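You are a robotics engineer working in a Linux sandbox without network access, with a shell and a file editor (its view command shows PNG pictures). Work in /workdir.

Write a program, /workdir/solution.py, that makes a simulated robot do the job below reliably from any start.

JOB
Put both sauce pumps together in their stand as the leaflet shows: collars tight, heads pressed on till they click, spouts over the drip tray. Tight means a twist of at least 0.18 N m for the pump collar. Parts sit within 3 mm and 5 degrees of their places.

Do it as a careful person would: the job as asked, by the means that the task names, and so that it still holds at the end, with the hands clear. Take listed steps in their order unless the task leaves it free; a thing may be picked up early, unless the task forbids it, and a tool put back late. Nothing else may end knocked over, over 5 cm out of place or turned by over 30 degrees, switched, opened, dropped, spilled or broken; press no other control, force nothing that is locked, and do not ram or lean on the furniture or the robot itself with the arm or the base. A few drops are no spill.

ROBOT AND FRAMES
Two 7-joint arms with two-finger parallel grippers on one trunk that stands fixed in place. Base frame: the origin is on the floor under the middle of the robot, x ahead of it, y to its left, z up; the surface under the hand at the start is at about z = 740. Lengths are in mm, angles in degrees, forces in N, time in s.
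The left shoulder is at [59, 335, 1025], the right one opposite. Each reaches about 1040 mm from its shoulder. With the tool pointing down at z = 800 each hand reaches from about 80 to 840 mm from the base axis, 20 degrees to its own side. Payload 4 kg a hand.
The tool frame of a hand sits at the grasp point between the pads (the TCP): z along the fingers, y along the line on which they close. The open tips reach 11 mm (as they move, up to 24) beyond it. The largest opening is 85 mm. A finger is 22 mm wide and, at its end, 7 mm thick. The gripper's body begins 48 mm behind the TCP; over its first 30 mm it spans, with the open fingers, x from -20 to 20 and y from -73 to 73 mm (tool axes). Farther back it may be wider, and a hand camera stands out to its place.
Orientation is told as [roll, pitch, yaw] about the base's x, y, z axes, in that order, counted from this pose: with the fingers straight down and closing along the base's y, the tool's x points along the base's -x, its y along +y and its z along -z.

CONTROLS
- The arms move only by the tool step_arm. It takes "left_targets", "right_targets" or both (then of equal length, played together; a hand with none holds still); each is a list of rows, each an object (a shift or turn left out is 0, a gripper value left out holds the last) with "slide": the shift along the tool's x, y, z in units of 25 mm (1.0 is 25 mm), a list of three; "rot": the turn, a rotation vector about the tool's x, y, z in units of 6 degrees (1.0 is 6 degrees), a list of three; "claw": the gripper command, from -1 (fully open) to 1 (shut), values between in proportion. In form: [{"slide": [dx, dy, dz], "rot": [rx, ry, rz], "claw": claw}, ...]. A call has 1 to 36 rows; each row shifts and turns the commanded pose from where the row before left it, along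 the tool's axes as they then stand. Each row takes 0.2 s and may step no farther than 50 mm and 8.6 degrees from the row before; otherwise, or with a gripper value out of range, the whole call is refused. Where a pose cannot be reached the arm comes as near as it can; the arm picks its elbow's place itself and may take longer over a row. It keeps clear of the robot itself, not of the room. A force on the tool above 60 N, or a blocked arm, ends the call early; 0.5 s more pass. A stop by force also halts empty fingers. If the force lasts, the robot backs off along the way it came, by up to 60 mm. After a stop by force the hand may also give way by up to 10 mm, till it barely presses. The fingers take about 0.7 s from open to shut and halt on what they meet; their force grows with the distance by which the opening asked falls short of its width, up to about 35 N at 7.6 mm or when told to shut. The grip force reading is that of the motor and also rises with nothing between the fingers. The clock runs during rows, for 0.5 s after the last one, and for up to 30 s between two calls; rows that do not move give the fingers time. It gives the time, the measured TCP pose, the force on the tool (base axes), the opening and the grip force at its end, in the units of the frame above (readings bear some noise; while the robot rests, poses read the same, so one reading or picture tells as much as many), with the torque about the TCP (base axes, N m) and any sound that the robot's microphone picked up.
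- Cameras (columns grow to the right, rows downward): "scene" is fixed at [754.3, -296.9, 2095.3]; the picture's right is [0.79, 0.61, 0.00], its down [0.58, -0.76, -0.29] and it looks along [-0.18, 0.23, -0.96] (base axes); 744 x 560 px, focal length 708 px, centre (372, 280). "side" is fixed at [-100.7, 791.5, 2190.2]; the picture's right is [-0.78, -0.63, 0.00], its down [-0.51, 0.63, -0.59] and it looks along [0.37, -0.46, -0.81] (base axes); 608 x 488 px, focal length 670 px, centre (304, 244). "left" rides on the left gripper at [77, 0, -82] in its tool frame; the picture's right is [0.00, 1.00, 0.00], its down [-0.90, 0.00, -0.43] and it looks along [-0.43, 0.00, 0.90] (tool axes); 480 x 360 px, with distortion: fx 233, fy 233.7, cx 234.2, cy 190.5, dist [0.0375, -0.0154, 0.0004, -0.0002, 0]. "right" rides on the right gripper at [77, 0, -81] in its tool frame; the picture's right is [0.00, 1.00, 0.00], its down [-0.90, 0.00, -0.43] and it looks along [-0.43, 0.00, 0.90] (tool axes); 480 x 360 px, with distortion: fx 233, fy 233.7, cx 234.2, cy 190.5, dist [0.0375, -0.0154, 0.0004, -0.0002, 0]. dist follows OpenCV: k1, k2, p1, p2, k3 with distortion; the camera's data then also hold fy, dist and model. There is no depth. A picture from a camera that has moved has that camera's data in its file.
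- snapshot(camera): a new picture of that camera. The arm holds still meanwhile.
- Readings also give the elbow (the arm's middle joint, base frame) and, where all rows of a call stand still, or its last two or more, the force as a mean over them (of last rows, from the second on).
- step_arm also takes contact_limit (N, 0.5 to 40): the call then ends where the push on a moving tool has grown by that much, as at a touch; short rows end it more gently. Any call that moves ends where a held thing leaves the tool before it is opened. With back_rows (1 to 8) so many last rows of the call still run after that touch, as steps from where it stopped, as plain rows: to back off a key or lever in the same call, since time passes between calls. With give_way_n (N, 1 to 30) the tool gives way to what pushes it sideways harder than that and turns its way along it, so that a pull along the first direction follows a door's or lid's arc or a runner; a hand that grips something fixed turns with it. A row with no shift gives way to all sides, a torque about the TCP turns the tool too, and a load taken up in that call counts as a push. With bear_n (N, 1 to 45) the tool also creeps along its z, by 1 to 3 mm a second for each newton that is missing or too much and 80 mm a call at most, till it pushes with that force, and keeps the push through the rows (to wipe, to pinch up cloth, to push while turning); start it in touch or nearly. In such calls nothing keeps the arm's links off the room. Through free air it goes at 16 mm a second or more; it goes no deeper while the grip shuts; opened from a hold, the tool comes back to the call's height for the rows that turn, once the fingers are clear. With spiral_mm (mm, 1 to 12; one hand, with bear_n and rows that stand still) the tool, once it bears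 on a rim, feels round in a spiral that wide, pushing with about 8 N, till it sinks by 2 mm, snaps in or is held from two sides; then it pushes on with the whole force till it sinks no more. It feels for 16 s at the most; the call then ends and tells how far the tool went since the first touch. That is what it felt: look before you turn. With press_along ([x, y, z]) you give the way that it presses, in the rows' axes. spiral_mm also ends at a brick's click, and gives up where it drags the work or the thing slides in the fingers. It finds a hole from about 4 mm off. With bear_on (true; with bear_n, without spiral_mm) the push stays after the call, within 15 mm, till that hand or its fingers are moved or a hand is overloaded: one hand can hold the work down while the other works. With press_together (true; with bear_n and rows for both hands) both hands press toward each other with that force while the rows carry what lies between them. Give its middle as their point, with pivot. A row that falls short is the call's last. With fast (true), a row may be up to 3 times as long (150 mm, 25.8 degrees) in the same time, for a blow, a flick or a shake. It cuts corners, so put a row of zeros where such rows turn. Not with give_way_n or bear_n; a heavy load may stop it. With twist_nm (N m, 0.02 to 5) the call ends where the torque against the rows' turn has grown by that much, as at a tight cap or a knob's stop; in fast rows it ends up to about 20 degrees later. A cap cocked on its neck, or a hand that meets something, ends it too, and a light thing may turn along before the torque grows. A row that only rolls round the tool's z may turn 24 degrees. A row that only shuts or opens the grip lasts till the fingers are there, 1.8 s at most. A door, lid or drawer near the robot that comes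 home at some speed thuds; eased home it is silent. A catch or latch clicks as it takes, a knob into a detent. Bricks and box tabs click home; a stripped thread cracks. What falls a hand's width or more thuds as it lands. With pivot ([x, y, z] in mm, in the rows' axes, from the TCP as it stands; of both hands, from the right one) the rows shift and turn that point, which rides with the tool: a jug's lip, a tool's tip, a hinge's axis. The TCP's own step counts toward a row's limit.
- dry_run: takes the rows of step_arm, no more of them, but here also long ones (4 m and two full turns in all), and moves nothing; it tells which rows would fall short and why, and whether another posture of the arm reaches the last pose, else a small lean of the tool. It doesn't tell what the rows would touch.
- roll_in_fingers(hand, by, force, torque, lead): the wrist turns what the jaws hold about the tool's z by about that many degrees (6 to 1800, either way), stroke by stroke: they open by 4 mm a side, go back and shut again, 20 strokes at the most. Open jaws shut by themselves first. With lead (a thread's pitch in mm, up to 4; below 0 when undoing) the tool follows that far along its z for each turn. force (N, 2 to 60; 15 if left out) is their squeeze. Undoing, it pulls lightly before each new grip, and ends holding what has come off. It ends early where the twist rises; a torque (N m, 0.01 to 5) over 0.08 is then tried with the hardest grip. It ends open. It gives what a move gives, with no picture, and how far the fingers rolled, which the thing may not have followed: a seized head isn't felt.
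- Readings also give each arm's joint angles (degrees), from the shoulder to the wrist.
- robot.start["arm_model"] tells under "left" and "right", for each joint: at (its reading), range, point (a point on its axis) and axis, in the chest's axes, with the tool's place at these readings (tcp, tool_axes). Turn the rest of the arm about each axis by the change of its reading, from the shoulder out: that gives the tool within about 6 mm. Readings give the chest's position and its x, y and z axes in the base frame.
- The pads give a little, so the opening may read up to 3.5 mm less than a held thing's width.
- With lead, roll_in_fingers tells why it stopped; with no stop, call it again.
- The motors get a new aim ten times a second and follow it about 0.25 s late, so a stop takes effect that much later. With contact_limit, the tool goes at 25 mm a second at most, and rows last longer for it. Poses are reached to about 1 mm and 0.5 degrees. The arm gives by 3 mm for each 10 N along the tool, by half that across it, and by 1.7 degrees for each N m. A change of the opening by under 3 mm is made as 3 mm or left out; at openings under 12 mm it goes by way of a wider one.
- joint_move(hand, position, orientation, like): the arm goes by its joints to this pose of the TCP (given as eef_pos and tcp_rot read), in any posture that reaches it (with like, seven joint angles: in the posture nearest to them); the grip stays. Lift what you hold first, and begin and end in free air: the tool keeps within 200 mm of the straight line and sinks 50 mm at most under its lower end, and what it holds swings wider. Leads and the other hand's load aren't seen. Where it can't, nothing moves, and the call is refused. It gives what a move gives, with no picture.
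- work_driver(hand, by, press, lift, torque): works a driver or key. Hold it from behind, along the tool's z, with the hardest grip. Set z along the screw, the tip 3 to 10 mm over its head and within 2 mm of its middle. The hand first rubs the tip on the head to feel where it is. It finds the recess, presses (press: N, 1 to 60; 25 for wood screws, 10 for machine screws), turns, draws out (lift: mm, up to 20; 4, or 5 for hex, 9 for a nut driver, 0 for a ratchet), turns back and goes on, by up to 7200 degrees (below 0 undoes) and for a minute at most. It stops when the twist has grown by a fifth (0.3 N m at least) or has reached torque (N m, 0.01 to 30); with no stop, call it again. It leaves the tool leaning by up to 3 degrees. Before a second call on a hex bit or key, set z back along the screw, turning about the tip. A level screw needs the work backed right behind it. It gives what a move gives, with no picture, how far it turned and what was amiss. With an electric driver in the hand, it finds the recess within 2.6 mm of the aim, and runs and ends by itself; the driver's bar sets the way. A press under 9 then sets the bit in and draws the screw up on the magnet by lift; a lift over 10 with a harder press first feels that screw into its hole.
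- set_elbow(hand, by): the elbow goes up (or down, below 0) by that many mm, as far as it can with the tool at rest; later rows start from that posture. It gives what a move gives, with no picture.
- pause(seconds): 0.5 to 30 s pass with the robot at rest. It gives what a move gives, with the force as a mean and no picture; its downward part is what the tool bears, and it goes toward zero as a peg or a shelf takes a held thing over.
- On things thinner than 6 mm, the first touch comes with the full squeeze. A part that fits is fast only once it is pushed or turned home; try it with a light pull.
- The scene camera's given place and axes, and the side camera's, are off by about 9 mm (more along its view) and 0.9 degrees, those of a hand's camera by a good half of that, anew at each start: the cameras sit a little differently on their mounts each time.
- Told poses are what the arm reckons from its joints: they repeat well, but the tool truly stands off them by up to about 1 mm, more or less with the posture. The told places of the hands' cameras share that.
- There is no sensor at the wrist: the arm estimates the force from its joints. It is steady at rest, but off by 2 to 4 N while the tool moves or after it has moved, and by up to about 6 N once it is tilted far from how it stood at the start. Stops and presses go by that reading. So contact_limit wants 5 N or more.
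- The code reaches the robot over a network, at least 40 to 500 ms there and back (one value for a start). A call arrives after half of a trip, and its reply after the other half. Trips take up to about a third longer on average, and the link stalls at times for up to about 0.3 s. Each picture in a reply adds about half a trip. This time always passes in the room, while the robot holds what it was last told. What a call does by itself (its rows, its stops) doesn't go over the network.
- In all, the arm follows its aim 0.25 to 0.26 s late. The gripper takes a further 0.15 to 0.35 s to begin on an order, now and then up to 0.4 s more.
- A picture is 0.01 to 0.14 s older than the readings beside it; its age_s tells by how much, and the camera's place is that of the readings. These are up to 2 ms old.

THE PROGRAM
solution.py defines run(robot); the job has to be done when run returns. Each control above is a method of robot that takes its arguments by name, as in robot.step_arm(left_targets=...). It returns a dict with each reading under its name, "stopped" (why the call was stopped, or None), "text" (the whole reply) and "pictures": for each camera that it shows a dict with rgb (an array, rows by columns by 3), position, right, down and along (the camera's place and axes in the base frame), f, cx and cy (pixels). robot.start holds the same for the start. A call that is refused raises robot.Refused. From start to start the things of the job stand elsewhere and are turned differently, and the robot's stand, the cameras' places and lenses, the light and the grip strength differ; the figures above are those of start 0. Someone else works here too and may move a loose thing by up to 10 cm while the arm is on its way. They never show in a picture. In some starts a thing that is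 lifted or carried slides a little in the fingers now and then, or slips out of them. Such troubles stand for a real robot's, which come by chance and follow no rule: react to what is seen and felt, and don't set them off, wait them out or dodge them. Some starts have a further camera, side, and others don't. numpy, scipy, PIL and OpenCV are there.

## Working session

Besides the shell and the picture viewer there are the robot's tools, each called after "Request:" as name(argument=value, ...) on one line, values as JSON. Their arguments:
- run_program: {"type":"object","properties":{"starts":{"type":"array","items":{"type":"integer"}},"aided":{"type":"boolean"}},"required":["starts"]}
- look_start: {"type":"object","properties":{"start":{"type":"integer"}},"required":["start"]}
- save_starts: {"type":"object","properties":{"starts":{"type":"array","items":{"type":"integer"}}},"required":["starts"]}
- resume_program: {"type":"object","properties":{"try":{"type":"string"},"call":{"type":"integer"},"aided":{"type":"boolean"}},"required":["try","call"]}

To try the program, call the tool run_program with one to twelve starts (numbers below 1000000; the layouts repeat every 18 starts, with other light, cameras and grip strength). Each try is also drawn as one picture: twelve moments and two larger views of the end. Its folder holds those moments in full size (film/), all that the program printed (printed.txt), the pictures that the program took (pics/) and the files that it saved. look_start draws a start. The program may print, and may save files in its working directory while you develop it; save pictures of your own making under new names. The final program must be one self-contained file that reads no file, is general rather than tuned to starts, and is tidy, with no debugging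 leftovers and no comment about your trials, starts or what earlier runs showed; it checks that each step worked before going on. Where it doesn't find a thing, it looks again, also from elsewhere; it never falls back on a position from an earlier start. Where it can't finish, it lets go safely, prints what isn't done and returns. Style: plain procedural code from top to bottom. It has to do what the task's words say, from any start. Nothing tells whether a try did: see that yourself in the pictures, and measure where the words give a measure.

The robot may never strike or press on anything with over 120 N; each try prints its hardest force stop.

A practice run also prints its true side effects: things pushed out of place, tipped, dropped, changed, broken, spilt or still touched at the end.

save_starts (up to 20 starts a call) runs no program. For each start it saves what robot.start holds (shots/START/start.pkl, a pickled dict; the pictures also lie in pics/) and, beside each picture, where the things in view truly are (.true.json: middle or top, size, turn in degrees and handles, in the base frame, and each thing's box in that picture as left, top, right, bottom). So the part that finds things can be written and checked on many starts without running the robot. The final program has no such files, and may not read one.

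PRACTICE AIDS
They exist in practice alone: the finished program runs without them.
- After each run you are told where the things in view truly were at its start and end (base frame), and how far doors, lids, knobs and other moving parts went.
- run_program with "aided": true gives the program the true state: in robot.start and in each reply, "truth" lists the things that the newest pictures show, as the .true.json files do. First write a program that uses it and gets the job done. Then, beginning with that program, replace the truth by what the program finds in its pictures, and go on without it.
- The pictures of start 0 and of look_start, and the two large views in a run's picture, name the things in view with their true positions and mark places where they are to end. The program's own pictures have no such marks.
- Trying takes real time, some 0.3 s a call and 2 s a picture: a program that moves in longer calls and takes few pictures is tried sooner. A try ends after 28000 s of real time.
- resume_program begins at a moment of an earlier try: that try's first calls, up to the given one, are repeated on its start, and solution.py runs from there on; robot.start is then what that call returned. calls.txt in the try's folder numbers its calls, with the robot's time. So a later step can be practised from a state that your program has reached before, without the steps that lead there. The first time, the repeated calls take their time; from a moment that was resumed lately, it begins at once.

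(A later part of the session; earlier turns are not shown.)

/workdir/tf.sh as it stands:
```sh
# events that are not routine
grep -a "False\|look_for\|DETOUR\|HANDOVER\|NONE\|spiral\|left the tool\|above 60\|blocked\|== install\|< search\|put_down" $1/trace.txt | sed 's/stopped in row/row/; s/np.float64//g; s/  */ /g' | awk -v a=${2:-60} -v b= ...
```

Request:
run_program(starts=[200,201,202,203,204,205,206,207,208], aided=true)

```text
start 200: the program ran to its end; ended at 1241 s after 574 calls; force stops 0; side effects: none; picture: runs/024_start200/film.png
truly, at the start (base frame, mm): pump stand middle [454.0, 11.0, 762.0], turned -100.0 degrees; strawberry jar middle [694.0, 266.0, 789.0], turned 65.0 degrees; jar lid middle [682.0, 174.0, 762.0], turned 107.0 degrees; pump barrel middle [487.0, 221.0, 796.0], turned 14.0 degrees; valve ball middle [466.0, 159.0, 757.0], turned 87.0 degrees; pump plunger middle [499.0, 278.0, 801.0], turned -139.0 degrees; chocolate jar middle [654.0, -320.0, 789.0], turned -139.0 degrees; jar lid middle [632.0, -191.0, 762.0], turned -180.0 degrees; pump barrel middle [529.0, -158.0, 796.0], turned -89.0 degrees; valve ball middle [539.0, -270.0, 757.0], turned 168.0 degrees; pump plunger middle [513.0, -387.0, 791.0], turned 54.0 degrees; drip tray middle [371.0, -305.0, 759.0], turned -69.0 degrees; pump collar middle [637.0, 390.0, 753.0], turned -60.0 degrees; pump head middle [392.0, 280.0, 760.0], turned -127.0 degrees; pump collar middle [480.0, -180.0, 763.0], turned -90.0 degrees; pump head middle [473.0, -275.0, 763.0], turned 175.0 degrees
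truly, at the end (base frame, mm): pump stand middle [454.0, 11.0, 762.0], turned -100.0 degrees; strawberry jar middle [500.0, 53.0, 787.0], turned 79.0 degrees; jar lid middle [483.0, -43.0, 832.0], turned 78.0 degrees; pump barrel middle [483.0, -43.0, 806.0], turned 77.0 degrees; pump plunger middle [483.0, -43.0, 842.0], turned -139.0 degrees; chocolate jar middle [482.0, -43.0, 787.0], turned -101.0 degrees; jar lid middle [500.0, 53.0, 832.0], turned -102.0 degrees; pump barrel middle [500.0, 53.0, 806.0], turned -73.0 degrees; pump plunger middle [500.0, 53.0, 842.0], turned 94.0 degrees; drip tray middle [401.0, 20.0, 757.0], turned 80.0 degrees; pump collar middle [483.0, -43.0, 846.0], turned -163.0 degrees; pump head middle [448.0, -36.0, 895.0], turned -101.0 degrees; pump collar middle [500.0, 53.0, 846.0], turned -96.0 degrees; pump head middle [464.0, 59.0, 895.0], turned -100.0 degrees; pump parts board middle [540.0, -245.0, 759.0], turned -90.0 degrees; pump parts board middle [540.0, 245.0, 759.0], turned -90.0 degrees
Both pumps are put together.
 str:49 cho:34 lid:124 lid:32 bar:91 bar:50 bal:31 bal:92 plu:29 plu:87 col:119 col:166 hea:52 hea:50 tra:75 | real 880 cpu 72 calls 570

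start 201: the program ran to its end; ended at 299 s after 147 calls; force stops 0; side effects: none; picture: runs/024_start201/film.png
truly, at the start (base frame, mm): pump stand middle [473.0, 5.0, 762.0], turned 157.0 degrees; strawberry jar middle [589.0, 292.0, 789.0], turned -124.0 degrees; jar lid middle [602.0, 198.0, 762.0], turned -91.0 degrees; pump barrel middle [503.0, 315.0, 796.0], turned -91.0 degrees; valve ball middle [525.0, 154.0, 757.0], turned 88.0 degrees; pump plunger middle [502.0, 250.0, 801.0], turned -91.0 degrees; chocolate jar middle [625.0, -366.0, 786.0], turned 159.0 degrees; jar lid middle [571.0, -185.0, 762.0], turned -98.0 degrees; pump barrel middle [438.0, -374.0, 786.0], turned 21.0 degrees; valve ball middle [529.0, -401.0, 747.0], turned -139.0 degrees; pump plunger middle [583.0, -259.0, 801.0], turned 154.0 degrees; drip tray middle [357.0, -350.0, 759.0], turned 94.0 degrees; pump collar middle [389.0, 187.0, 763.0], turned -165.0 degrees; pump head middle [407.0, 276.0, 763.0], turned -73.0 degrees; pump collar middle [429.0, -178.0, 763.0], turned -89.0 degrees; pump head middle [430.0, -274.0, 763.0], turned 1.0 degrees
truly, at the end (base frame, mm): pump stand middle [473.0, 5.0, 762.0], turned 157.0 degrees; strawberry jar middle [504.0, -48.0, 787.0], turned 157.0 degrees; jar lid middle [504.0, -48.0, 832.0], turned -23.0 degrees; pump barrel middle [503.0, 315.0, 796.0], turned -91.0 degrees; valve ball middle [525.0, 154.0, 757.0], turned 88.0 degrees; pump plunger middle [502.0, 250.0, 801.0], turned -91.0 degrees; chocolate jar middle [415.0, -10.0, 787.0], turned 157.0 degrees; jar lid middle [447.0, -123.0, 757.0], turned 28.0 degrees; pump barrel middle [438.0, -374.0, 786.0], turned 21.0 degrees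; valve ball middle [529.0, -401.0, 747.0], turned -139.0 degrees; pump plunger middle [583.0, -259.0, 801.0], turned 154.0 degrees; drip tray middle [357.0, -350.0, 759.0], turned 94.0 degrees; pump collar middle [389.0, 187.0, 763.0], turned -165.0 degrees; pump head middle [407.0, 276.0, 763.0], turned -73.0 degrees; pump collar middle [427.0, -179.0, 763.0], turned -87.0 degrees; pump head middle [430.0, -274.0, 763.0], turned 1.0 degrees
Stopped: the lid was not found, or no way to bring it to its place. Not in place: lid of the chocolate pump, barrel of the strawberry pump, barrel of the chocolate pump, ball of the strawberry pump, ball of the chocolate pump, plunger of the strawberry pump, plunger of the chocolate pump, collar of the strawberry pump, collar of the chocolate pump, head of the strawberry pump, head of the chocolate pump, drip tray.
 str:46 cho:31 lid:30 | real 240 cpu 37 calls 147

start 202: the program ran to its end; ended at 1425 s after 751 calls; force stops 0; side effects: none; picture: runs/024_start202/film.png
truly, at the start (base frame, mm): pump stand middle [375.0, 2.0, 762.0], turned 164.0 degrees; strawberry jar middle [546.0, 329.0, 789.0], turned -54.0 degrees; jar lid middle [416.0, 402.0, 752.0], turned -123.0 degrees; pump barrel middle [408.0, 212.0, 796.0], turned -152.0 degrees; valve ball middle [519.0, 165.0, 757.0], turned -161.0 degrees; pump plunger middle [352.0, 219.0, 801.0], turned 161.0 degrees; chocolate jar middle [513.0, -385.0, 784.0], turned -180.0 degrees; jar lid middle [555.0, -195.0, 762.0], turned -90.0 degrees; pump barrel middle [431.0, -367.0, 786.0], turned -76.0 degrees; valve ball middle [421.0, -309.0, 757.0], turned 31.0 degrees; pump plunger middle [499.0, -254.0, 801.0], turned 169.0 degrees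; drip tray middle [328.0, -220.0, 759.0], turned 20.0 degrees; pump collar middle [592.0, 189.0, 763.0], turned -90.0 degrees; pump head middle [278.0, 202.0, 760.0], turned -31.0 degrees; pump collar middle [367.0, -329.0, 763.0], turned -99.0 degrees; pump head middle [586.0, -419.0, 753.0], turned -2.0 degrees
truly, at the end (base frame, mm): pump stand middle [375.0, 2.0, 762.0], turned 164.0 degrees; strawberry jar middle [411.0, -47.0, 787.0], turned 164.0 degrees; jar lid middle [411.0, -47.0, 832.0], turned 164.0 degrees; pump barrel middle [411.0, -48.0, 806.0], turned 178.0 degrees; valve ball middle [411.0, -48.0, 770.0], turned 159.0 degrees; pump plunger middle [355.0, 47.0, 789.0], turned 164.0 degrees; chocolate jar middle [319.0, -20.0, 787.0], turned 164.0 degrees; jar lid middle [319.0, -20.0, 832.0], turned -16.0 degrees; pump barrel middle [319.0, -21.0, 806.0], turned -18.0 degrees; valve ball middle [319.0, -21.0, 770.0], turned 33.0 degrees; pump plunger middle [410.0, -48.0, 842.0], turned -162.0 degrees; drip tray middle [328.0, -220.0, 759.0], turned 20.0 degrees; pump collar middle [592.0, 189.0, 763.0], turned -90.0 degrees; pump head middle [278.0, 202.0, 760.0], turned -31.0 degrees; pump collar middle [367.0, -329.0, 763.0], turned -99.0 degrees; pump head middle [586.0, -419.0, 753.0], turned -2.0 degrees
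Stopped: the plunger was not found, or no way to bring it to its place. Not in place: plunger of the chocolate pump, collar of the strawberry pump, collar of the chocolate pump, head of the strawberry pump, head of the chocolate pump, drip tray.
 str:50 cho:33 lid:82 lid:30 bar:33 bar:79 bal:88 bal:26 plu:319 | real 881 cpu 126 calls 748

start 203: the program ran to its end; ended at 1722 s after 690 calls; force stops 0; side effects: pump jar0 was dropped, not set down; pump drip was dropped, not set down; pump lid0 was dropped, not set down; picture: runs/024_start203/film.png
truly, at the start (base frame, mm): pump stand middle [485.0, -7.0, 762.0], turned -15.0 degrees; strawberry jar middle [535.0, 247.0, 789.0], turned 109.0 degrees; jar lid middle [595.0, 395.0, 754.0], turned 174.0 degrees; pump barrel middle [389.0, 243.0, 796.0], turned 27.0 degrees; valve ball middle [511.0, 401.0, 747.0], turned 54.0 degrees; pump plunger middle [315.0, 249.0, 801.0], turned -44.0 degrees; chocolate jar middle [588.0, -335.0, 789.0], turned -22.0 degrees; jar lid middle [576.0, -206.0, 762.0], turned -49.0 degrees; pump barrel middle [490.0, -286.0, 796.0], turned -114.0 degrees; valve ball middle [409.0, -349.0, 757.0], turned 177.0 degrees; pump plunger middle [506.0, -399.0, 791.0], turned 153.0 degrees; drip tray middle [287.0, -304.0, 759.0], turned 128.0 degrees; pump collar middle [528.0, 138.0, 761.0], turned -14.0 degrees; pump head middle [379.0, 346.0, 760.0], turned 160.0 degrees; pump collar middle [380.0, -180.0, 763.0], turned -90.0 degrees; pump head middle [380.0, -276.0, 763.0], turned 0.0 degrees
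truly, at the end (base frame, mm): pump stand middle [485.0, -7.0, 762.0], turned -15.0 degrees; strawberry jar middle [449.0, 41.0, 787.0], turned -16.0 degrees; jar lid middle [542.0, 17.0, 832.0], turned 163.0 degrees; pump barrel middle [448.0, 40.0, 806.0], turned 16.0 degrees; valve ball middle [542.0, 17.0, 770.0], turned 25.0 degrees; pump plunger middle [448.0, 40.0, 842.0], turned -61.0 degrees; chocolate jar middle [542.0, 16.0, 787.0], turned -16.0 degrees; jar lid middle [449.0, 40.0, 832.0], turned -17.0 degrees; pump barrel middle [542.0, 17.0, 806.0], turned -91.0 degrees; valve ball middle [448.0, 40.0, 770.0], turned -177.0 degrees; pump plunger middle [542.0, 17.0, 842.0], turned -163.0 degrees; drip tray middle [470.0, -59.0, 757.0], turned 164.0 degrees; pump collar middle [449.0, 40.0, 846.0], turned -105.0 degrees; pump head middle [439.0, 6.0, 896.0], turned -16.0 degrees; pump collar middle [542.0, 17.0, 846.0], turned -180.0 degrees; pump head middle [533.0, -17.0, 895.0], turned -15.0 degrees
Both pumps are put together.
 str:115 cho:37 lid:94 lid:34 bar:32 bar:34 bal:33 bal:35 plu:31 plu:34 col:123 col:117 hea:114 hea:616 tra:110 | real 1219 cpu 195 calls 688

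start 204: the program ran to its end; ended at 227 s after 107 calls; force stops 0; side effects: none; picture: runs/024_start204/film.png
truly, at the start (base frame, mm): pump stand middle [511.0, -12.0, 762.0], turned -95.0 degrees; strawberry jar middle [540.0, 271.0, 789.0], turned -167.0 degrees; jar lid middle [556.0, 160.0, 762.0], turned -150.0 degrees; pump barrel middle [297.0, 215.0, 796.0], turned -27.0 degrees; valve ball middle [443.0, 352.0, 747.0], turned 96.0 degrees; pump plunger middle [347.0, 315.0, 801.0], turned 98.0 degrees; chocolate jar middle [556.0, -289.0, 789.0], turned -93.0 degrees; jar lid middle [468.0, -397.0, 752.0], turned -76.0 degrees; pump barrel middle [486.0, -322.0, 796.0], turned -177.0 degrees; valve ball middle [511.0, -215.0, 757.0], turned 8.0 degrees; pump plunger middle [489.0, -262.0, 801.0], turned 15.0 degrees; drip tray middle [313.0, -217.0, 759.0], turned 71.0 degrees; pump collar middle [348.0, 129.0, 760.0], turned 100.0 degrees; pump head middle [401.0, 273.0, 763.0], turned -14.0 degrees; pump collar middle [407.0, -257.0, 763.0], turned -162.0 degrees; pump head middle [604.0, -413.0, 753.0], turned 21.0 degrees
truly, at the end (base frame, mm): pump stand middle [511.0, -12.0, 762.0], turned -95.0 degrees; strawberry jar middle [552.0, 33.0, 787.0], turned -95.0 degrees; jar lid middle [556.0, 160.0, 762.0], turned -150.0 degrees; pump barrel middle [297.0, 215.0, 796.0], turned -27.0 degrees; valve ball middle [443.0, 352.0, 747.0], turned 96.0 degrees; pump plunger middle [347.0, 315.0, 801.0], turned 98.0 degrees; chocolate jar middle [499.0, -137.0, 777.0], turned -90.0 degrees; jar lid middle [468.0, -397.0, 752.0], turned -76.0 degrees; pump barrel middle [486.0, -322.0, 796.0], turned -177.0 degrees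; valve ball middle [511.0, -215.0, 757.0], turned 8.0 degrees; pump plunger middle [489.0, -262.0, 801.0], turned 15.0 degrees; drip tray middle [313.0, -217.0, 759.0], turned 71.0 degrees; pump collar middle [348.0, 129.0, 760.0], turned 100.0 degrees; pump head middle [401.0, 273.0, 763.0], turned -14.0 degrees; pump collar middle [407.0, -257.0, 763.0], turned -162.0 degrees; pump head middle [604.0, -413.0, 753.0], turned 21.0 degrees
Stopped: the chocolate jar was not found, or no way to bring it to its place. Not in place: jar of the chocolate pump, lid of the strawberry pump, lid of the chocolate pump, barrel of the strawberry pump, barrel of the chocolate pump, ball of the strawberry pump, ball of the chocolate pump, plunger of the strawberry pump, plunger of the chocolate pump, collar of the strawberry pump, collar of the chocolate pump, head of the strawberry pump, head of the chocolate pump, drip tray.
 str:46 | real 195 cpu 33 calls 107

start 205: the program ran to its end; ended at 1578 s after 785 calls; force stops 0; side effects: pump lid1 was dropped, not set down; pump drip was dropped, not set down; picture: runs/024_start205/film.png
truly, at the start (base frame, mm): pump stand middle [462.0, -23.0, 762.0], turned -93.0 degrees; strawberry jar middle [574.0, 311.0, 789.0], turned -96.0 degrees; jar lid middle [569.0, 146.0, 762.0], turned 70.0 degrees; pump barrel middle [470.0, 276.0, 796.0], turned 163.0 degrees; valve ball middle [433.0, 387.0, 747.0], turned -127.0 degrees; pump plunger middle [288.0, 284.0, 801.0], turned 144.0 degrees; chocolate jar middle [555.0, -300.0, 789.0], turned -90.0 degrees; jar lid middle [568.0, -206.0, 762.0], turned 116.0 degrees; pump barrel middle [458.0, -283.0, 796.0], turned 160.0 degrees; valve ball middle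 [588.0, -361.0, 747.0], turned 73.0 degrees; pump plunger middle [428.0, -364.0, 791.0], turned -172.0 degrees; drip tray middle [286.0, -277.0, 759.0], turned -111.0 degrees; pump collar middle [413.0, 134.0, 760.0], turned 21.0 degrees; pump head middle [356.0, 271.0, 763.0], turned -1.0 degrees; pump collar middle [380.0, -180.0, 763.0], turned -90.0 degrees; pump head middle [380.0, -276.0, 763.0], turned 0.0 degrees
truly, at the end (base frame, mm): pump stand middle [462.0, -23.0, 762.0], turned -93.0 degrees; strawberry jar middle [501.0, 23.0, 787.0], turned -94.0 degrees; jar lid middle [498.0, -73.0, 832.0], turned 86.0 degrees; pump barrel middle [497.0, -73.0, 806.0], turned 15.0 degrees; valve ball middle [501.0, 23.0, 770.0], turned 179.0 degrees; pump plunger middle [497.0, -72.0, 842.0], turned 11.0 degrees; chocolate jar middle [497.0, -73.0, 787.0], turned -93.0 degrees; jar lid middle [501.0, 23.0, 832.0], turned -95.0 degrees; pump barrel middle [501.0, 23.0, 806.0], turned -158.0 degrees; pump plunger middle [500.0, 23.0, 842.0], turned -131.0 degrees; drip tray middle [408.0, -19.0, 757.0], turned 87.0 degrees; pump collar middle [501.0, 23.0, 846.0], turned 63.0 degrees; pump head middle [464.0, 25.0, 895.0], turned -93.0 degrees; pump collar middle [498.0, -73.0, 846.0], turned -122.0 degrees; pump head middle [461.0, -71.0, 895.0], turned -93.0 degrees; pump parts board middle [423.0, 249.0, 759.0], turned -91.0 degrees
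Both pumps are put together.
 str:41 cho:76 lid:75 lid:28 bar:78 bar:31 bal:33 bal:34 plu:24 plu:31 col:100 col:105 hea:132 hea:443 tra:202 | real 1186 cpu 185 calls 780

start 206: the program ran to its end; ended at 554 s after 292 calls; force stops 0; side effects: none; picture: runs/024_start206/film.png
truly, at the start (base frame, mm): pump stand middle [472.0, -53.0, 762.0], turned -143.0 degrees; strawberry jar middle [555.0, 250.0, 789.0], turned -90.0 degrees; jar lid middle [555.0, 145.0, 762.0], turned -90.0 degrees; pump barrel middle [311.0, 178.0, 796.0], turned -7.0 degrees; valve ball middle [451.0, 338.0, 747.0], turned -82.0 degrees; pump plunger middle [481.0, 240.0, 801.0], turned -156.0 degrees; chocolate jar middle [592.0, -343.0, 789.0], turned 38.0 degrees; jar lid middle [555.0, -245.0, 762.0], turned -90.0 degrees; pump barrel middle [461.0, -416.0, 786.0], turned -24.0 degrees; valve ball middle [401.0, -291.0, 757.0], turned 180.0 degrees; pump plunger middle [421.0, -361.0, 801.0], turned 72.0 degrees; drip tray middle [301.0, -348.0, 759.0], turned 26.0 degrees; pump collar middle [417.0, 113.0, 763.0], turned 141.0 degrees; pump head middle [394.0, 227.0, 763.0], turned -61.0 degrees; pump collar middle [380.0, -230.0, 763.0], turned -90.0 degrees; pump head middle [577.0, -441.0, 753.0], turned 118.0 degrees
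truly, at the end (base frame, mm): pump stand middle [472.0, -53.0, 762.0], turned -143.0 degrees; strawberry jar middle [533.0, -54.0, 787.0], turned -143.0 degrees; jar lid middle [457.0, -112.0, 832.0], turned -144.0 degrees; pump barrel middle [533.0, -54.0, 806.0], turned -9.0 degrees; valve ball middle [451.0, 338.0, 747.0], turned -82.0 degrees; pump plunger middle [481.0, 240.0, 801.0], turned -156.0 degrees; chocolate jar middle [456.0, -112.0, 787.0], turned 36.0 degrees; jar lid middle [533.0, -54.0, 832.0], turned -143.0 degrees; pump barrel middle [407.0, -201.0, 761.0], turned 176.0 degrees; valve ball middle [401.0, -291.0, 757.0], turned 180.0 degrees; pump plunger middle [421.0, -361.0, 801.0], turned 72.0 degrees; drip tray middle [301.0, -348.0, 759.0], turned 26.0 degrees; pump collar middle [417.0, 113.0, 763.0], turned 141.0 degrees; pump head middle [394.0, 227.0, 763.0], turned -61.0 degrees; pump collar middle [379.0, -230.0, 763.0], turned -90.0 degrees; pump head middle [577.0, -441.0, 753.0], turned 118.0 degrees
Stopped: the barrel was not found, or no way to bring it to its place. Not in place: barrel of the chocolate pump, ball of the strawberry pump, ball of the chocolate pump, plunger of the strawberry pump, plunger of the chocolate pump, collar of the strawberry pump, collar of the chocolate pump, head of the strawberry pump, head of the chocolate pump, drip tray.
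 str:43 cho:30 lid:28 lid:153 bar:116 | real 390 cpu 59 calls 290

start 207: the program ran to its end; ended at 1079 s after 540 calls; force stops 0; side effects: none; picture: runs/024_start207/film.png
truly, at the start (base frame, mm): pump stand middle [545.0, -57.0, 762.0], turned -91.0 degrees; strawberry jar middle [683.0, 178.0, 784.0], turned 175.0 degrees; jar lid middle [594.0, 336.0, 754.0], turned -114.0 degrees; pump barrel middle [347.0, 230.0, 796.0], turned -150.0 degrees; valve ball middle [513.0, 91.0, 757.0], turned -69.0 degrees; pump plunger middle [586.0, 259.0, 801.0], turned 21.0 degrees; chocolate jar middle [576.0, -342.0, 789.0], turned 24.0 degrees; jar lid middle [598.0, -232.0, 762.0], turned -46.0 degrees; pump barrel middle [643.0, -430.0, 786.0], turned -109.0 degrees; valve ball middle [510.0, -207.0, 757.0], turned 71.0 degrees; pump plunger middle [450.0, -414.0, 791.0], turned -58.0 degrees; drip tray middle [332.0, -207.0, 759.0], turned -62.0 degrees; pump collar middle [507.0, 318.0, 759.0], turned -176.0 degrees; pump head middle [436.0, 291.0, 760.0], turned -169.0 degrees; pump collar middle [430.0, -230.0, 763.0], turned -90.0 degrees; pump head middle [430.0, -326.0, 763.0], turned 0.0 degrees
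truly, at the end (base frame, mm): pump stand middle [545.0, -57.0, 762.0], turned -91.0 degrees; strawberry jar middle [584.0, -10.0, 787.0], turned 88.0 degrees; jar lid middle [584.0, -10.0, 832.0], turned 87.0 degrees; pump barrel middle [582.0, -105.0, 806.0], turned 118.0 degrees; valve ball middle [584.0, -9.0, 770.0], turned -9.0 degrees; pump plunger middle [584.0, -9.0, 842.0], turned -6.0 degrees; chocolate jar middle [582.0, -105.0, 787.0], turned 88.0 degrees; jar lid middle [583.0, -105.0, 832.0], turned 87.0 degrees; pump barrel middle [584.0, -9.0, 806.0], turned -67.0 degrees; valve ball middle [582.0, -105.0, 770.0], turned 101.0 degrees; pump plunger middle [583.0, -105.0, 842.0], turned -16.0 degrees; drip tray middle [492.0, -57.0, 757.0], turned 89.0 degrees; pump collar middle [584.0, -10.0, 846.0], turned -25.0 degrees; pump head middle [548.0, -8.0, 895.0], turned -91.0 degrees; pump collar middle [583.0, -105.0, 846.0], turned -92.0 degrees; pump head middle [547.0, -104.0, 895.0], turned -91.0 degrees
Both pumps are put together.
 str:48 cho:31 lid:34 lid:75 bar:29 bar:32 bal:28 bal:83 plu:24 plu:27 col:121 col:146 hea:98 hea:128 tra:32 | real 819 cpu 87 calls 538

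start 208: the program ran to its end; ended at 1036 s after 529 calls; force stops 0; side effects: none; picture: runs/024_start208/film.png
truly, at the start (base frame, mm): pump stand middle [493.0, -4.0, 762.0], turned 180.0 degrees; strawberry jar middle [636.0, 297.0, 785.0], turned -176.0 degrees; jar lid middle [522.0, 148.0, 762.0], turned 141.0 degrees; pump barrel middle [544.0, 305.0, 796.0], turned 16.0 degrees; valve ball middle [394.0, 166.0, 757.0], turned 21.0 degrees; pump plunger middle [283.0, 232.0, 801.0], turned 123.0 degrees; chocolate jar middle [605.0, -319.0, 789.0], turned -58.0 degrees; jar lid middle [532.0, -215.0, 762.0], turned -99.0 degrees; pump barrel middle [613.0, -199.0, 796.0], turned 36.0 degrees; valve ball middle [456.0, -202.0, 757.0], turned -166.0 degrees; pump plunger middle [531.0, -393.0, 791.0], turned 107.0 degrees; drip tray middle [266.0, -313.0, 756.0], turned 108.0 degrees; pump collar middle [342.0, 168.0, 763.0], turned 169.0 degrees; pump head middle [309.0, 298.0, 760.0], turned -106.0 degrees; pump collar middle [510.0, -300.0, 763.0], turned -150.0 degrees; pump head middle [408.0, -307.0, 760.0], turned 5.0 degrees
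truly, at the end (base frame, mm): pump stand middle [493.0, -4.0, 762.0], turned 180.0 degrees; strawberry jar middle [541.0, -42.0, 787.0], turned 179.0 degrees; jar lid middle [541.0, -42.0, 832.0], turned 178.0 degrees; pump barrel middle [446.0, -39.0, 806.0], turned -30.0 degrees; valve ball middle [446.0, -39.0, 770.0], turned 34.0 degrees; pump plunger middle [445.0, -39.0, 842.0], turned 22.0 degrees; chocolate jar middle [445.0, -40.0, 787.0], turned -1.0 degrees; jar lid middle [445.0, -40.0, 832.0], turned 178.0 degrees; pump barrel middle [541.0, -41.0, 806.0], turned 50.0 degrees; valve ball middle [541.0, -41.0, 770.0], turned -86.0 degrees; pump plunger middle [541.0, -41.0, 842.0], turned 121.0 degrees; drip tray middle [493.0, 51.0, 757.0], turned 0.0 degrees; pump collar middle [445.0, -40.0, 846.0], turned 135.0 degrees; pump head middle [540.0, -5.0, 895.0], turned -179.0 degrees; pump collar middle [541.0, -42.0, 846.0], turned -131.0 degrees; pump head middle [445.0, -3.0, 895.0], turned -180.0 degrees
Both pumps are put together.
 str:43 cho:28 lid:27 lid:29 bar:24 bar:28 bal:86 bal:24 plu:74 plu:28 col:107 col:103 hea:40 hea:171 tra:84 | real 828 cpu 97 calls 527
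```

```bash
cd /workdir && sed -i 's/< search\\|put_down"/< search\\|put_down\\|FORCED"/' tf.sh && cat > tg.sh <<'E'
# compact list of non-routine events
./tf.sh $1 ${2:-60} ${3:-9999} 400 | grep -v "< insert False\|< look_for missing \[\]\|'score': 0, 'edges'\|< pick False" | sed 's/ p[0-9]* [0-9.]* / /; s/! step_arm \([a-z]*\) {} FORCED: the held thing left the tool/FORCED \1/; s/ F \[.*//; s/< //; s/ cpu.*//; s/ w [0-9.]* [0-9.]* *$//; s/\([0-9]\)\.[0-9]\([] ,]\)/\1\2/g; s/{.bear_n.: 10.*/spiral/' | cut -c1-125
E
chmod +x tg.sh; for s in 201 202 204 206; do echo "=== $s"; ./tg.sh runs/024_start$s; done
```

```text
=== 201
 115 == install lid
 126 FORCED right [] [488, -104, 907]
 128 put_down None
 145 refit False plunger [502 249 801. ] yaw 7 tilt 0 sc 0.35 | err [ 0 -0 0. ] tyaw -91 ttilt 0 
 145 search lid [ 447 -124. 756] yaw 28 tilt 156 sc 0.84 | err [ 0 -1. -0] tyaw 28 ttilt 157
 145 search plunger [417 268 763] yaw 108 tilt 91 sc 0.48 | err [-84 18 -37] tyaw -91 ttilt 0
 145 look_for missing ['plunger']
 145 make_plan NONE 
=== 202
 96 == install lid
 106 FORCED right [] [467, -118, 907]
 108 put_down None
 124 search lid [ 486. -129 759] yaw 50 tilt 12 sc 0.95 | err [-0. 0 -0] tyaw -130 ttilt 12
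 181 == install barrel
 192 FORCED right [] [379, -250, 978]
 194 put_down None
 209 search barrel [ 394 -283 796] yaw 0 tilt 0 sc 0.94 | err [-0 -0 0] tyaw -48 ttilt 0 
 227 == install ball
 238 FORCED left [] [441, 59, 899]
 240 put_down None
 256 search ball [456 81 747. ] yaw 0 tilt 0 sc 1.05 | err [ 0 -0 -0. ] tyaw 96 ttilt 166 
 295 == install plunger
 306 FORCED left [] [374, 40, 971]
 308 put_down None
 324 search plunger [ 395 -258 801] yaw -0 tilt 8 sc 0.25 | err [-103 -4 0] tyaw 169 ttilt 0 
 341 search plunger [ 302 -256 801. ] yaw 0 tilt 0 sc 0.16 | err [-196 -2 -0. ] tyaw 169 ttilt 0
 358 search plunger [ 504 -313 761] yaw -172 tilt 83 sc 0.76 | err [ 5 -59 -39] tyaw 169 ttilt 0 
 363 refit False plunger [ 504 -313 761] yaw -172 tilt 83 sc 0.06 | err [ 5 -59 -39] tyaw 169 ttilt 0 
 379 search plunger [588 149 788] yaw 1 tilt 13 sc 0.24 | err [233 102 -0] tyaw 164 ttilt 43 
 396 search plunger [ 301 -257. 801. ] yaw 0 tilt 0 sc 0.18 | err [-197 -3. -0. ] tyaw 169 ttilt 0
 413 search plunger [ 580. -365 791] yaw -0 tilt 8 sc 0.29 | err [ 81. -111 -9] tyaw 169 ttilt 0 
 430 search plunger [ 579 -369 790] yaw -1 tilt 19 sc 0.33 | err [ 80 -115 -10] tyaw 169 ttilt 0
 447 search plunger [278 29 771] yaw 3 tilt 88 sc 0.56 | err [-76 -17 -17] tyaw 164 ttilt 43 
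 465 == install plunger
 467 make_plan left price 11 tilt 60 w 12 DETOUR at [278 28 771]
 470 refit False plunger [278 29 771] yaw -178 tilt 88 sc 0.07 | err [-76 -17 -17] tyaw 164 ttilt 43 
 485 search plunger [291 -96 791. ] yaw 4 tilt 0 sc 0.25 | err [-118 -48 -51. ] tyaw -162 ttilt 0 
 501 search plunger [ 316 -255 801. ] yaw 0 tilt 0 sc 0.17 | err [ -93 -207 -41. ] tyaw -162 ttilt 0
 518 search plunger [ 398 -164. 801. ] yaw 0 tilt 0 sc 0.27 | err [ -11 -116. -41. ] tyaw -162 ttilt 0 
 535 search plunger [ 578 -357 800] yaw 4 tilt 3 sc 0.24 | err [ 168 -309 -41] tyaw -162 ttilt 0
 552 search plunger [ 411 -124 791. ] yaw -1 tilt 14 sc 0.58 | err [ 1 -76 -51. ] tyaw -162 ttilt 0 
 557 refit False plunger [ 411 -124 791. ] yaw -135 tilt 14 sc 0.10 | err [ 1 -76 -51. ] tyaw -162 ttilt 0 
 573 search plunger [576 143 801. ] yaw -0 tilt 0 sc 0.25 | err [221 96 12. ] tyaw 164 ttilt 43 
 590 search plunger [ 302. -257. 801.] yaw 0 tilt 0 sc 0.18 | err [-108. -209. -41.] tyaw -162 ttilt 0
 607 search plunger [243 -16 752] yaw 165 tilt 86 sc 0.14 | err [-111 -63 -36] tyaw 164 ttilt 43 
 624 search plunger [245 -16 752] yaw -7 tilt 80 sc 0.19 | err [-109 -63 -36] tyaw 164 ttilt 43 
 641 search plunger [275 23 769] yaw -0 tilt 86 sc 0.53 | err [-79 -23 -19] tyaw 164 ttilt 43 
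 643 make_plan left price 15 tilt 60 w 12 DETOUR at [275 22 769]
 646 refit False plunger [275 23 769] yaw 178 tilt 86 sc 0.09 | err [-79 -23 -19] tyaw 164 ttilt 43 
 661 search plunger [305 -97 791. ] yaw 0 tilt 0 sc 0.27 | err [-104 -49 -51. ] tyaw -162 ttilt 0 
 678 search plunger [323. 215 801. ] yaw -0 tilt 0 sc 0.16 | err [-32. 168 12. ] tyaw 164 ttilt 43 
 695 search plunger [452 474. 791. ] yaw -7 tilt 0 sc 0.14 | err [ 97 427. 2. ] tyaw 164 ttilt 43 
 712 search plunger [246 -16 753] yaw -8 tilt 79 sc 0.17 | err [-108 -63 -35] tyaw 164 ttilt 43 
 729 search plunger [ 733 -259 752] yaw -132 tilt 83 sc 0.51 | err [ 323 -211 -89] tyaw -162 ttilt 0 
 746 search plunger [ 367 -300 801. ] yaw 0 tilt 0 sc 0.15 | err [ -42 -252 -41. ] tyaw -162 ttilt 0 
 746 look_for missing ['plunger']
=== 204
 76 == install chocolate jar
 87 FORCED right [] [502, -58, 948]
 89 put_down None
 105 search chocolate jar [ 501 -138 777] yaw -91 tilt 90 sc 0.69 | err [ 2 -1 0] tyaw -90 ttilt 74
 105 make_plan NONE 
=== 206
 113 == install lid
 124 FORCED left [] [506, 44, 907]
 126 put_down None
 142 search lid [526 59 764] yaw 47 tilt 15 sc 0.42 | err [0 2 0] tyaw -57 ttilt 4
 158 search lid [527 55 752. ] yaw 125 tilt 180 sc 0.39 | err [ 1 -1 -12. ] tyaw -57 ttilt 4
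 175 search lid [526 56 764. ] yaw 123 tilt 3 sc 0.82 | err [ 0 -0 0. ] tyaw -57 ttilt 4
 194 == install barrel
 205 FORCED left [] [480, -7, 978]
 207 put_down None
 223 search barrel [437 40 786] yaw 7 tilt 0 sc 0.59 | err [0 0 0] tyaw -8 ttilt 0 
 240 search barrel [437 40 786] yaw 7 tilt 0 sc 0.66 | err [0 0 0] tyaw -8 ttilt 0
 259 == install barrel
 270 FORCED right [] [437, -229, 977]
 272 put_down None
 288 search barrel [ 406 -201 761] yaw 10 tilt 84 sc 0.80 | err [-0 -0 0] tyaw 176 ttilt 86
 288 make_plan NONE 
```

```bash
cd /workdir && for s in 203 205; do echo "=== $s"; ./tg.sh runs/024_start$s; done
```

```text
=== 203
 67 FORCED left [] [525, 226, 949]
 69 put_down None
 85 search strawberry jar [535 248 789. ] yaw 109 tilt 0 sc 0.80 | err [-0 0 -0. ] tyaw 109 ttilt 0
 123 == install lid
 134 FORCED left [] [553, 231, 909]
 136 put_down None
 152 search lid [567 291 762] yaw -10 tilt 0 sc 0.96 | err [-0 0 0] tyaw 170 ttilt 0 
 361 == install head
 372 ! step_arm right {} row 8 (right hand): the held thing left the tool; the commanded pose is now the ['heard: thud'] [439
 374 put_down None
 390 search head [ 412 -211 763] yaw -0 tilt 0 sc 0.93 | err [-0 0 0] tyaw 0 ttilt 0
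 416 == install head
 427 ! step_arm left {} row 13 (left hand): the held thing left the tool; the commanded pose is now the [] [388, 257, 965]
 429 put_down None
 445 search head [535 393 756] yaw 22 tilt 170 sc 0.83 | err [-0 0 0] tyaw 21 ttilt 168
 446 make_plan left price 3 tilt 165 w 23 HANDOVER at [541 377 757]
 470 put_down None
 475 refit False head [340. 282 763] yaw 0 tilt 0 sc 0.20 | err [19. -6 2] tyaw -17 ttilt 77 
 490 search head [320 288 761] yaw -14 tilt 76 sc 0.81 | err [-0 -0 0] tyaw -17 ttilt 77
 491 make_plan left price 10 tilt 90 w 8 HANDOVER at [317 305 763]
 513 put_down None
 518 refit False head [355 291 763] yaw 60 tilt 0 sc 0.04 | err [61 64 2] tyaw -32 ttilt 77 
 533 search head [294 226 761] yaw -34 tilt 77 sc 0.80 | err [ 0 -0 0] tyaw -32 ttilt 77
 534 make_plan left price 10 tilt 90 w 8 HANDOVER at [295 243 763]
 556 put_down None
 561 refit False head [355 291 763] yaw 60 tilt 0 sc 0.03 | err [ 3 62 2] tyaw -80 ttilt 174 
 577 search head [351 229 763. ] yaw -80 tilt 180 sc 0.76 | err [-0 0 2. ] tyaw -80 ttilt 174
 578 make_plan left price 2 tilt 165 w 23 HANDOVER at [334 226. 761. ]
 601 put_down None
 628 == install tray
 630 make_plan right price 21 tilt 15 w 41 DETOUR at [ 287 -304 758] 
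 640 FORCED right [] [342, -223, 953]
 643 put_down None
 659 search tray [ 344 -215 759] yaw 120 tilt 0 sc 0.81 | err [-0 -0 0] tyaw 120 ttilt 0 
=== 205
 76 == install chocolate jar
 87 FORCED right [] [481, -127, 949]
 89 put_down None
 105 search chocolate jar [ 499 -150 789. ] yaw 95 tilt 0 sc 0.79 | err [-0 -0 0. ] tyaw -85 ttilt 0
 123 == install lid
 133 FORCED right [] [558, -178, 908]
 135 put_down None
 151 search lid [ 567 -202 762] yaw 121 tilt 0 sc 0.89 | err [-0 -0 0] tyaw 121 ttilt 0
 189 == install barrel
 199 FORCED left [] [467, 45, 978]
 201 put_down None
 217 search barrel [377 106 753] yaw -94 tilt 88 sc 0.83 | err [ 0 -0 0] tyaw -103 ttilt 87 
 390 == install head
 400 FORCED right [] [417, -124, 949]
 402 put_down None
 418 search head [ 397 -158 757] yaw 19 tilt 8 sc 0.62 | err [ 0 0 -2] tyaw -162 ttilt 148
 435 search head [ 397 -158 757] yaw 19 tilt 8 sc 0.62 | err [ 0 0 -2] tyaw -162 ttilt 148
 461 == install head
 487 search head [ 398 -160 756] yaw 20 tilt 5 sc 0.63 | err [ 1 -1 -3] tyaw -162 ttilt 148
 513 search head [ 402. -157 759] yaw -157 tilt 176 sc 0.77 | err [-0. -0 0] tyaw -158 ttilt 177
 514 make_plan right price 5 tilt 165 w 23 HANDOVER at [ 395 -140 758. ]
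 523 FORCED right [] [403, -103, 973]
 525 put_down None
 541 search head [ 405. -142 760] yaw -164 tilt 172 sc 0.49 | err [ 0. -0 -1] tyaw -165 ttilt 173
 557 search head [ 405. -142 760] yaw -164 tilt 172 sc 0.49 | err [ 0. -0 -1] tyaw -165 ttilt 173
 574 search head [ 405 -142 760] yaw -164 tilt 172 sc 0.48 | err [ 0 -0 -1] tyaw -165 ttilt 173
 590 search head [ 405 -142 760] yaw -164 tilt 172 sc 0.48 | err [ 0 -0 -1] tyaw -165 ttilt 173
 607 search head [ 404 -142 760] yaw -165 tilt 171 sc 0.55 | err [-0 -0 -1] tyaw -165 ttilt 173
 608 make_plan right price 2 tilt 150 w 23 HANDOVER at [ 399 -125 760]
 633 put_down None
 660 == install tray
 662 make_plan right price 21 tilt 15 w 41 DETOUR at [ 285 -277 758] 
 671 FORCED right [] [318, -266, 953]
 673 put_down None
 689 search tray [ 282. -281 759] yaw 63 tilt 0 sc 0.96 | err [0. 0 0] tyaw -117 ttilt 0 
 690 make_plan right price 21 tilt 15 w 41 DETOUR at [ 282. -281 758] 
 703 put_down None
 704 make_plan right price 15 tilt 0 w 41 DETOUR at [ 660. -180. 748] 
 717 put_down None
 722 refit False tray [340. 260. 759] yaw -120 tilt 0 sc 0.13 | err [-6. 11. 0] tyaw -57 ttilt 0 
 738 search tray [346. 248 759] yaw 124 tilt 0 sc 0.89 | err [-0. -0 0] tyaw -57 ttilt 0 
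 739 make_plan left price 17 tilt 0 w 41 DETOUR at [346. 248 758] 
 753 put_down None
```

```bash
cd /workdir; ls; wc -l src/*.py; cat force.json
```

```text
__pycache__
bodies.pkl
body.py
build.sh
cal.pkl
col.pkl
dev.py
fing.pkl
force.json
g1.pkl
g1.py
g2.py
g3.pkl
g3.py
g4.py
geo.py
ih.pkl
lib0.py
lib1.py
mont.py
off.py
ortho.py
par.sh
pics
prog.py
rec.py
res.py
runs
shots
solution.py
src
start0
sub.py
t1.py
t10.py
t10b.py
t11.py
t12.py
t13.py
t14.py
t15.py
t16.py
t17.py
t18.py
t19.py
t2.py
t20.py
t21.py
t22.py
t23.py
t24.py
t25.py
t26.py
t27.py
t28.py
t29.py
t3.py
t30.py
t31.py
t32.py
t33.py
t34.py
t35.py
t36.py
t37.py
t4.py
t5.py
t6.py
t7.py
t8.py
t9.py
tf.sh
tg.sh
tv.sh
v
vis.py
   74 src/a_base.py
  112 src/b_arm.py
  173 src/c_shape.py
  177 src/d_see.py
  281 src/e_find.py
  313 src/f_plan.py
  573 src/g_job.py
 1703 total
{"jar":0.12,"lid":0.4,"barrel":0.4,"ball":0.25,"plunger":0.4,"collar":0.35,"head":0.6,"tray":0.7}
```

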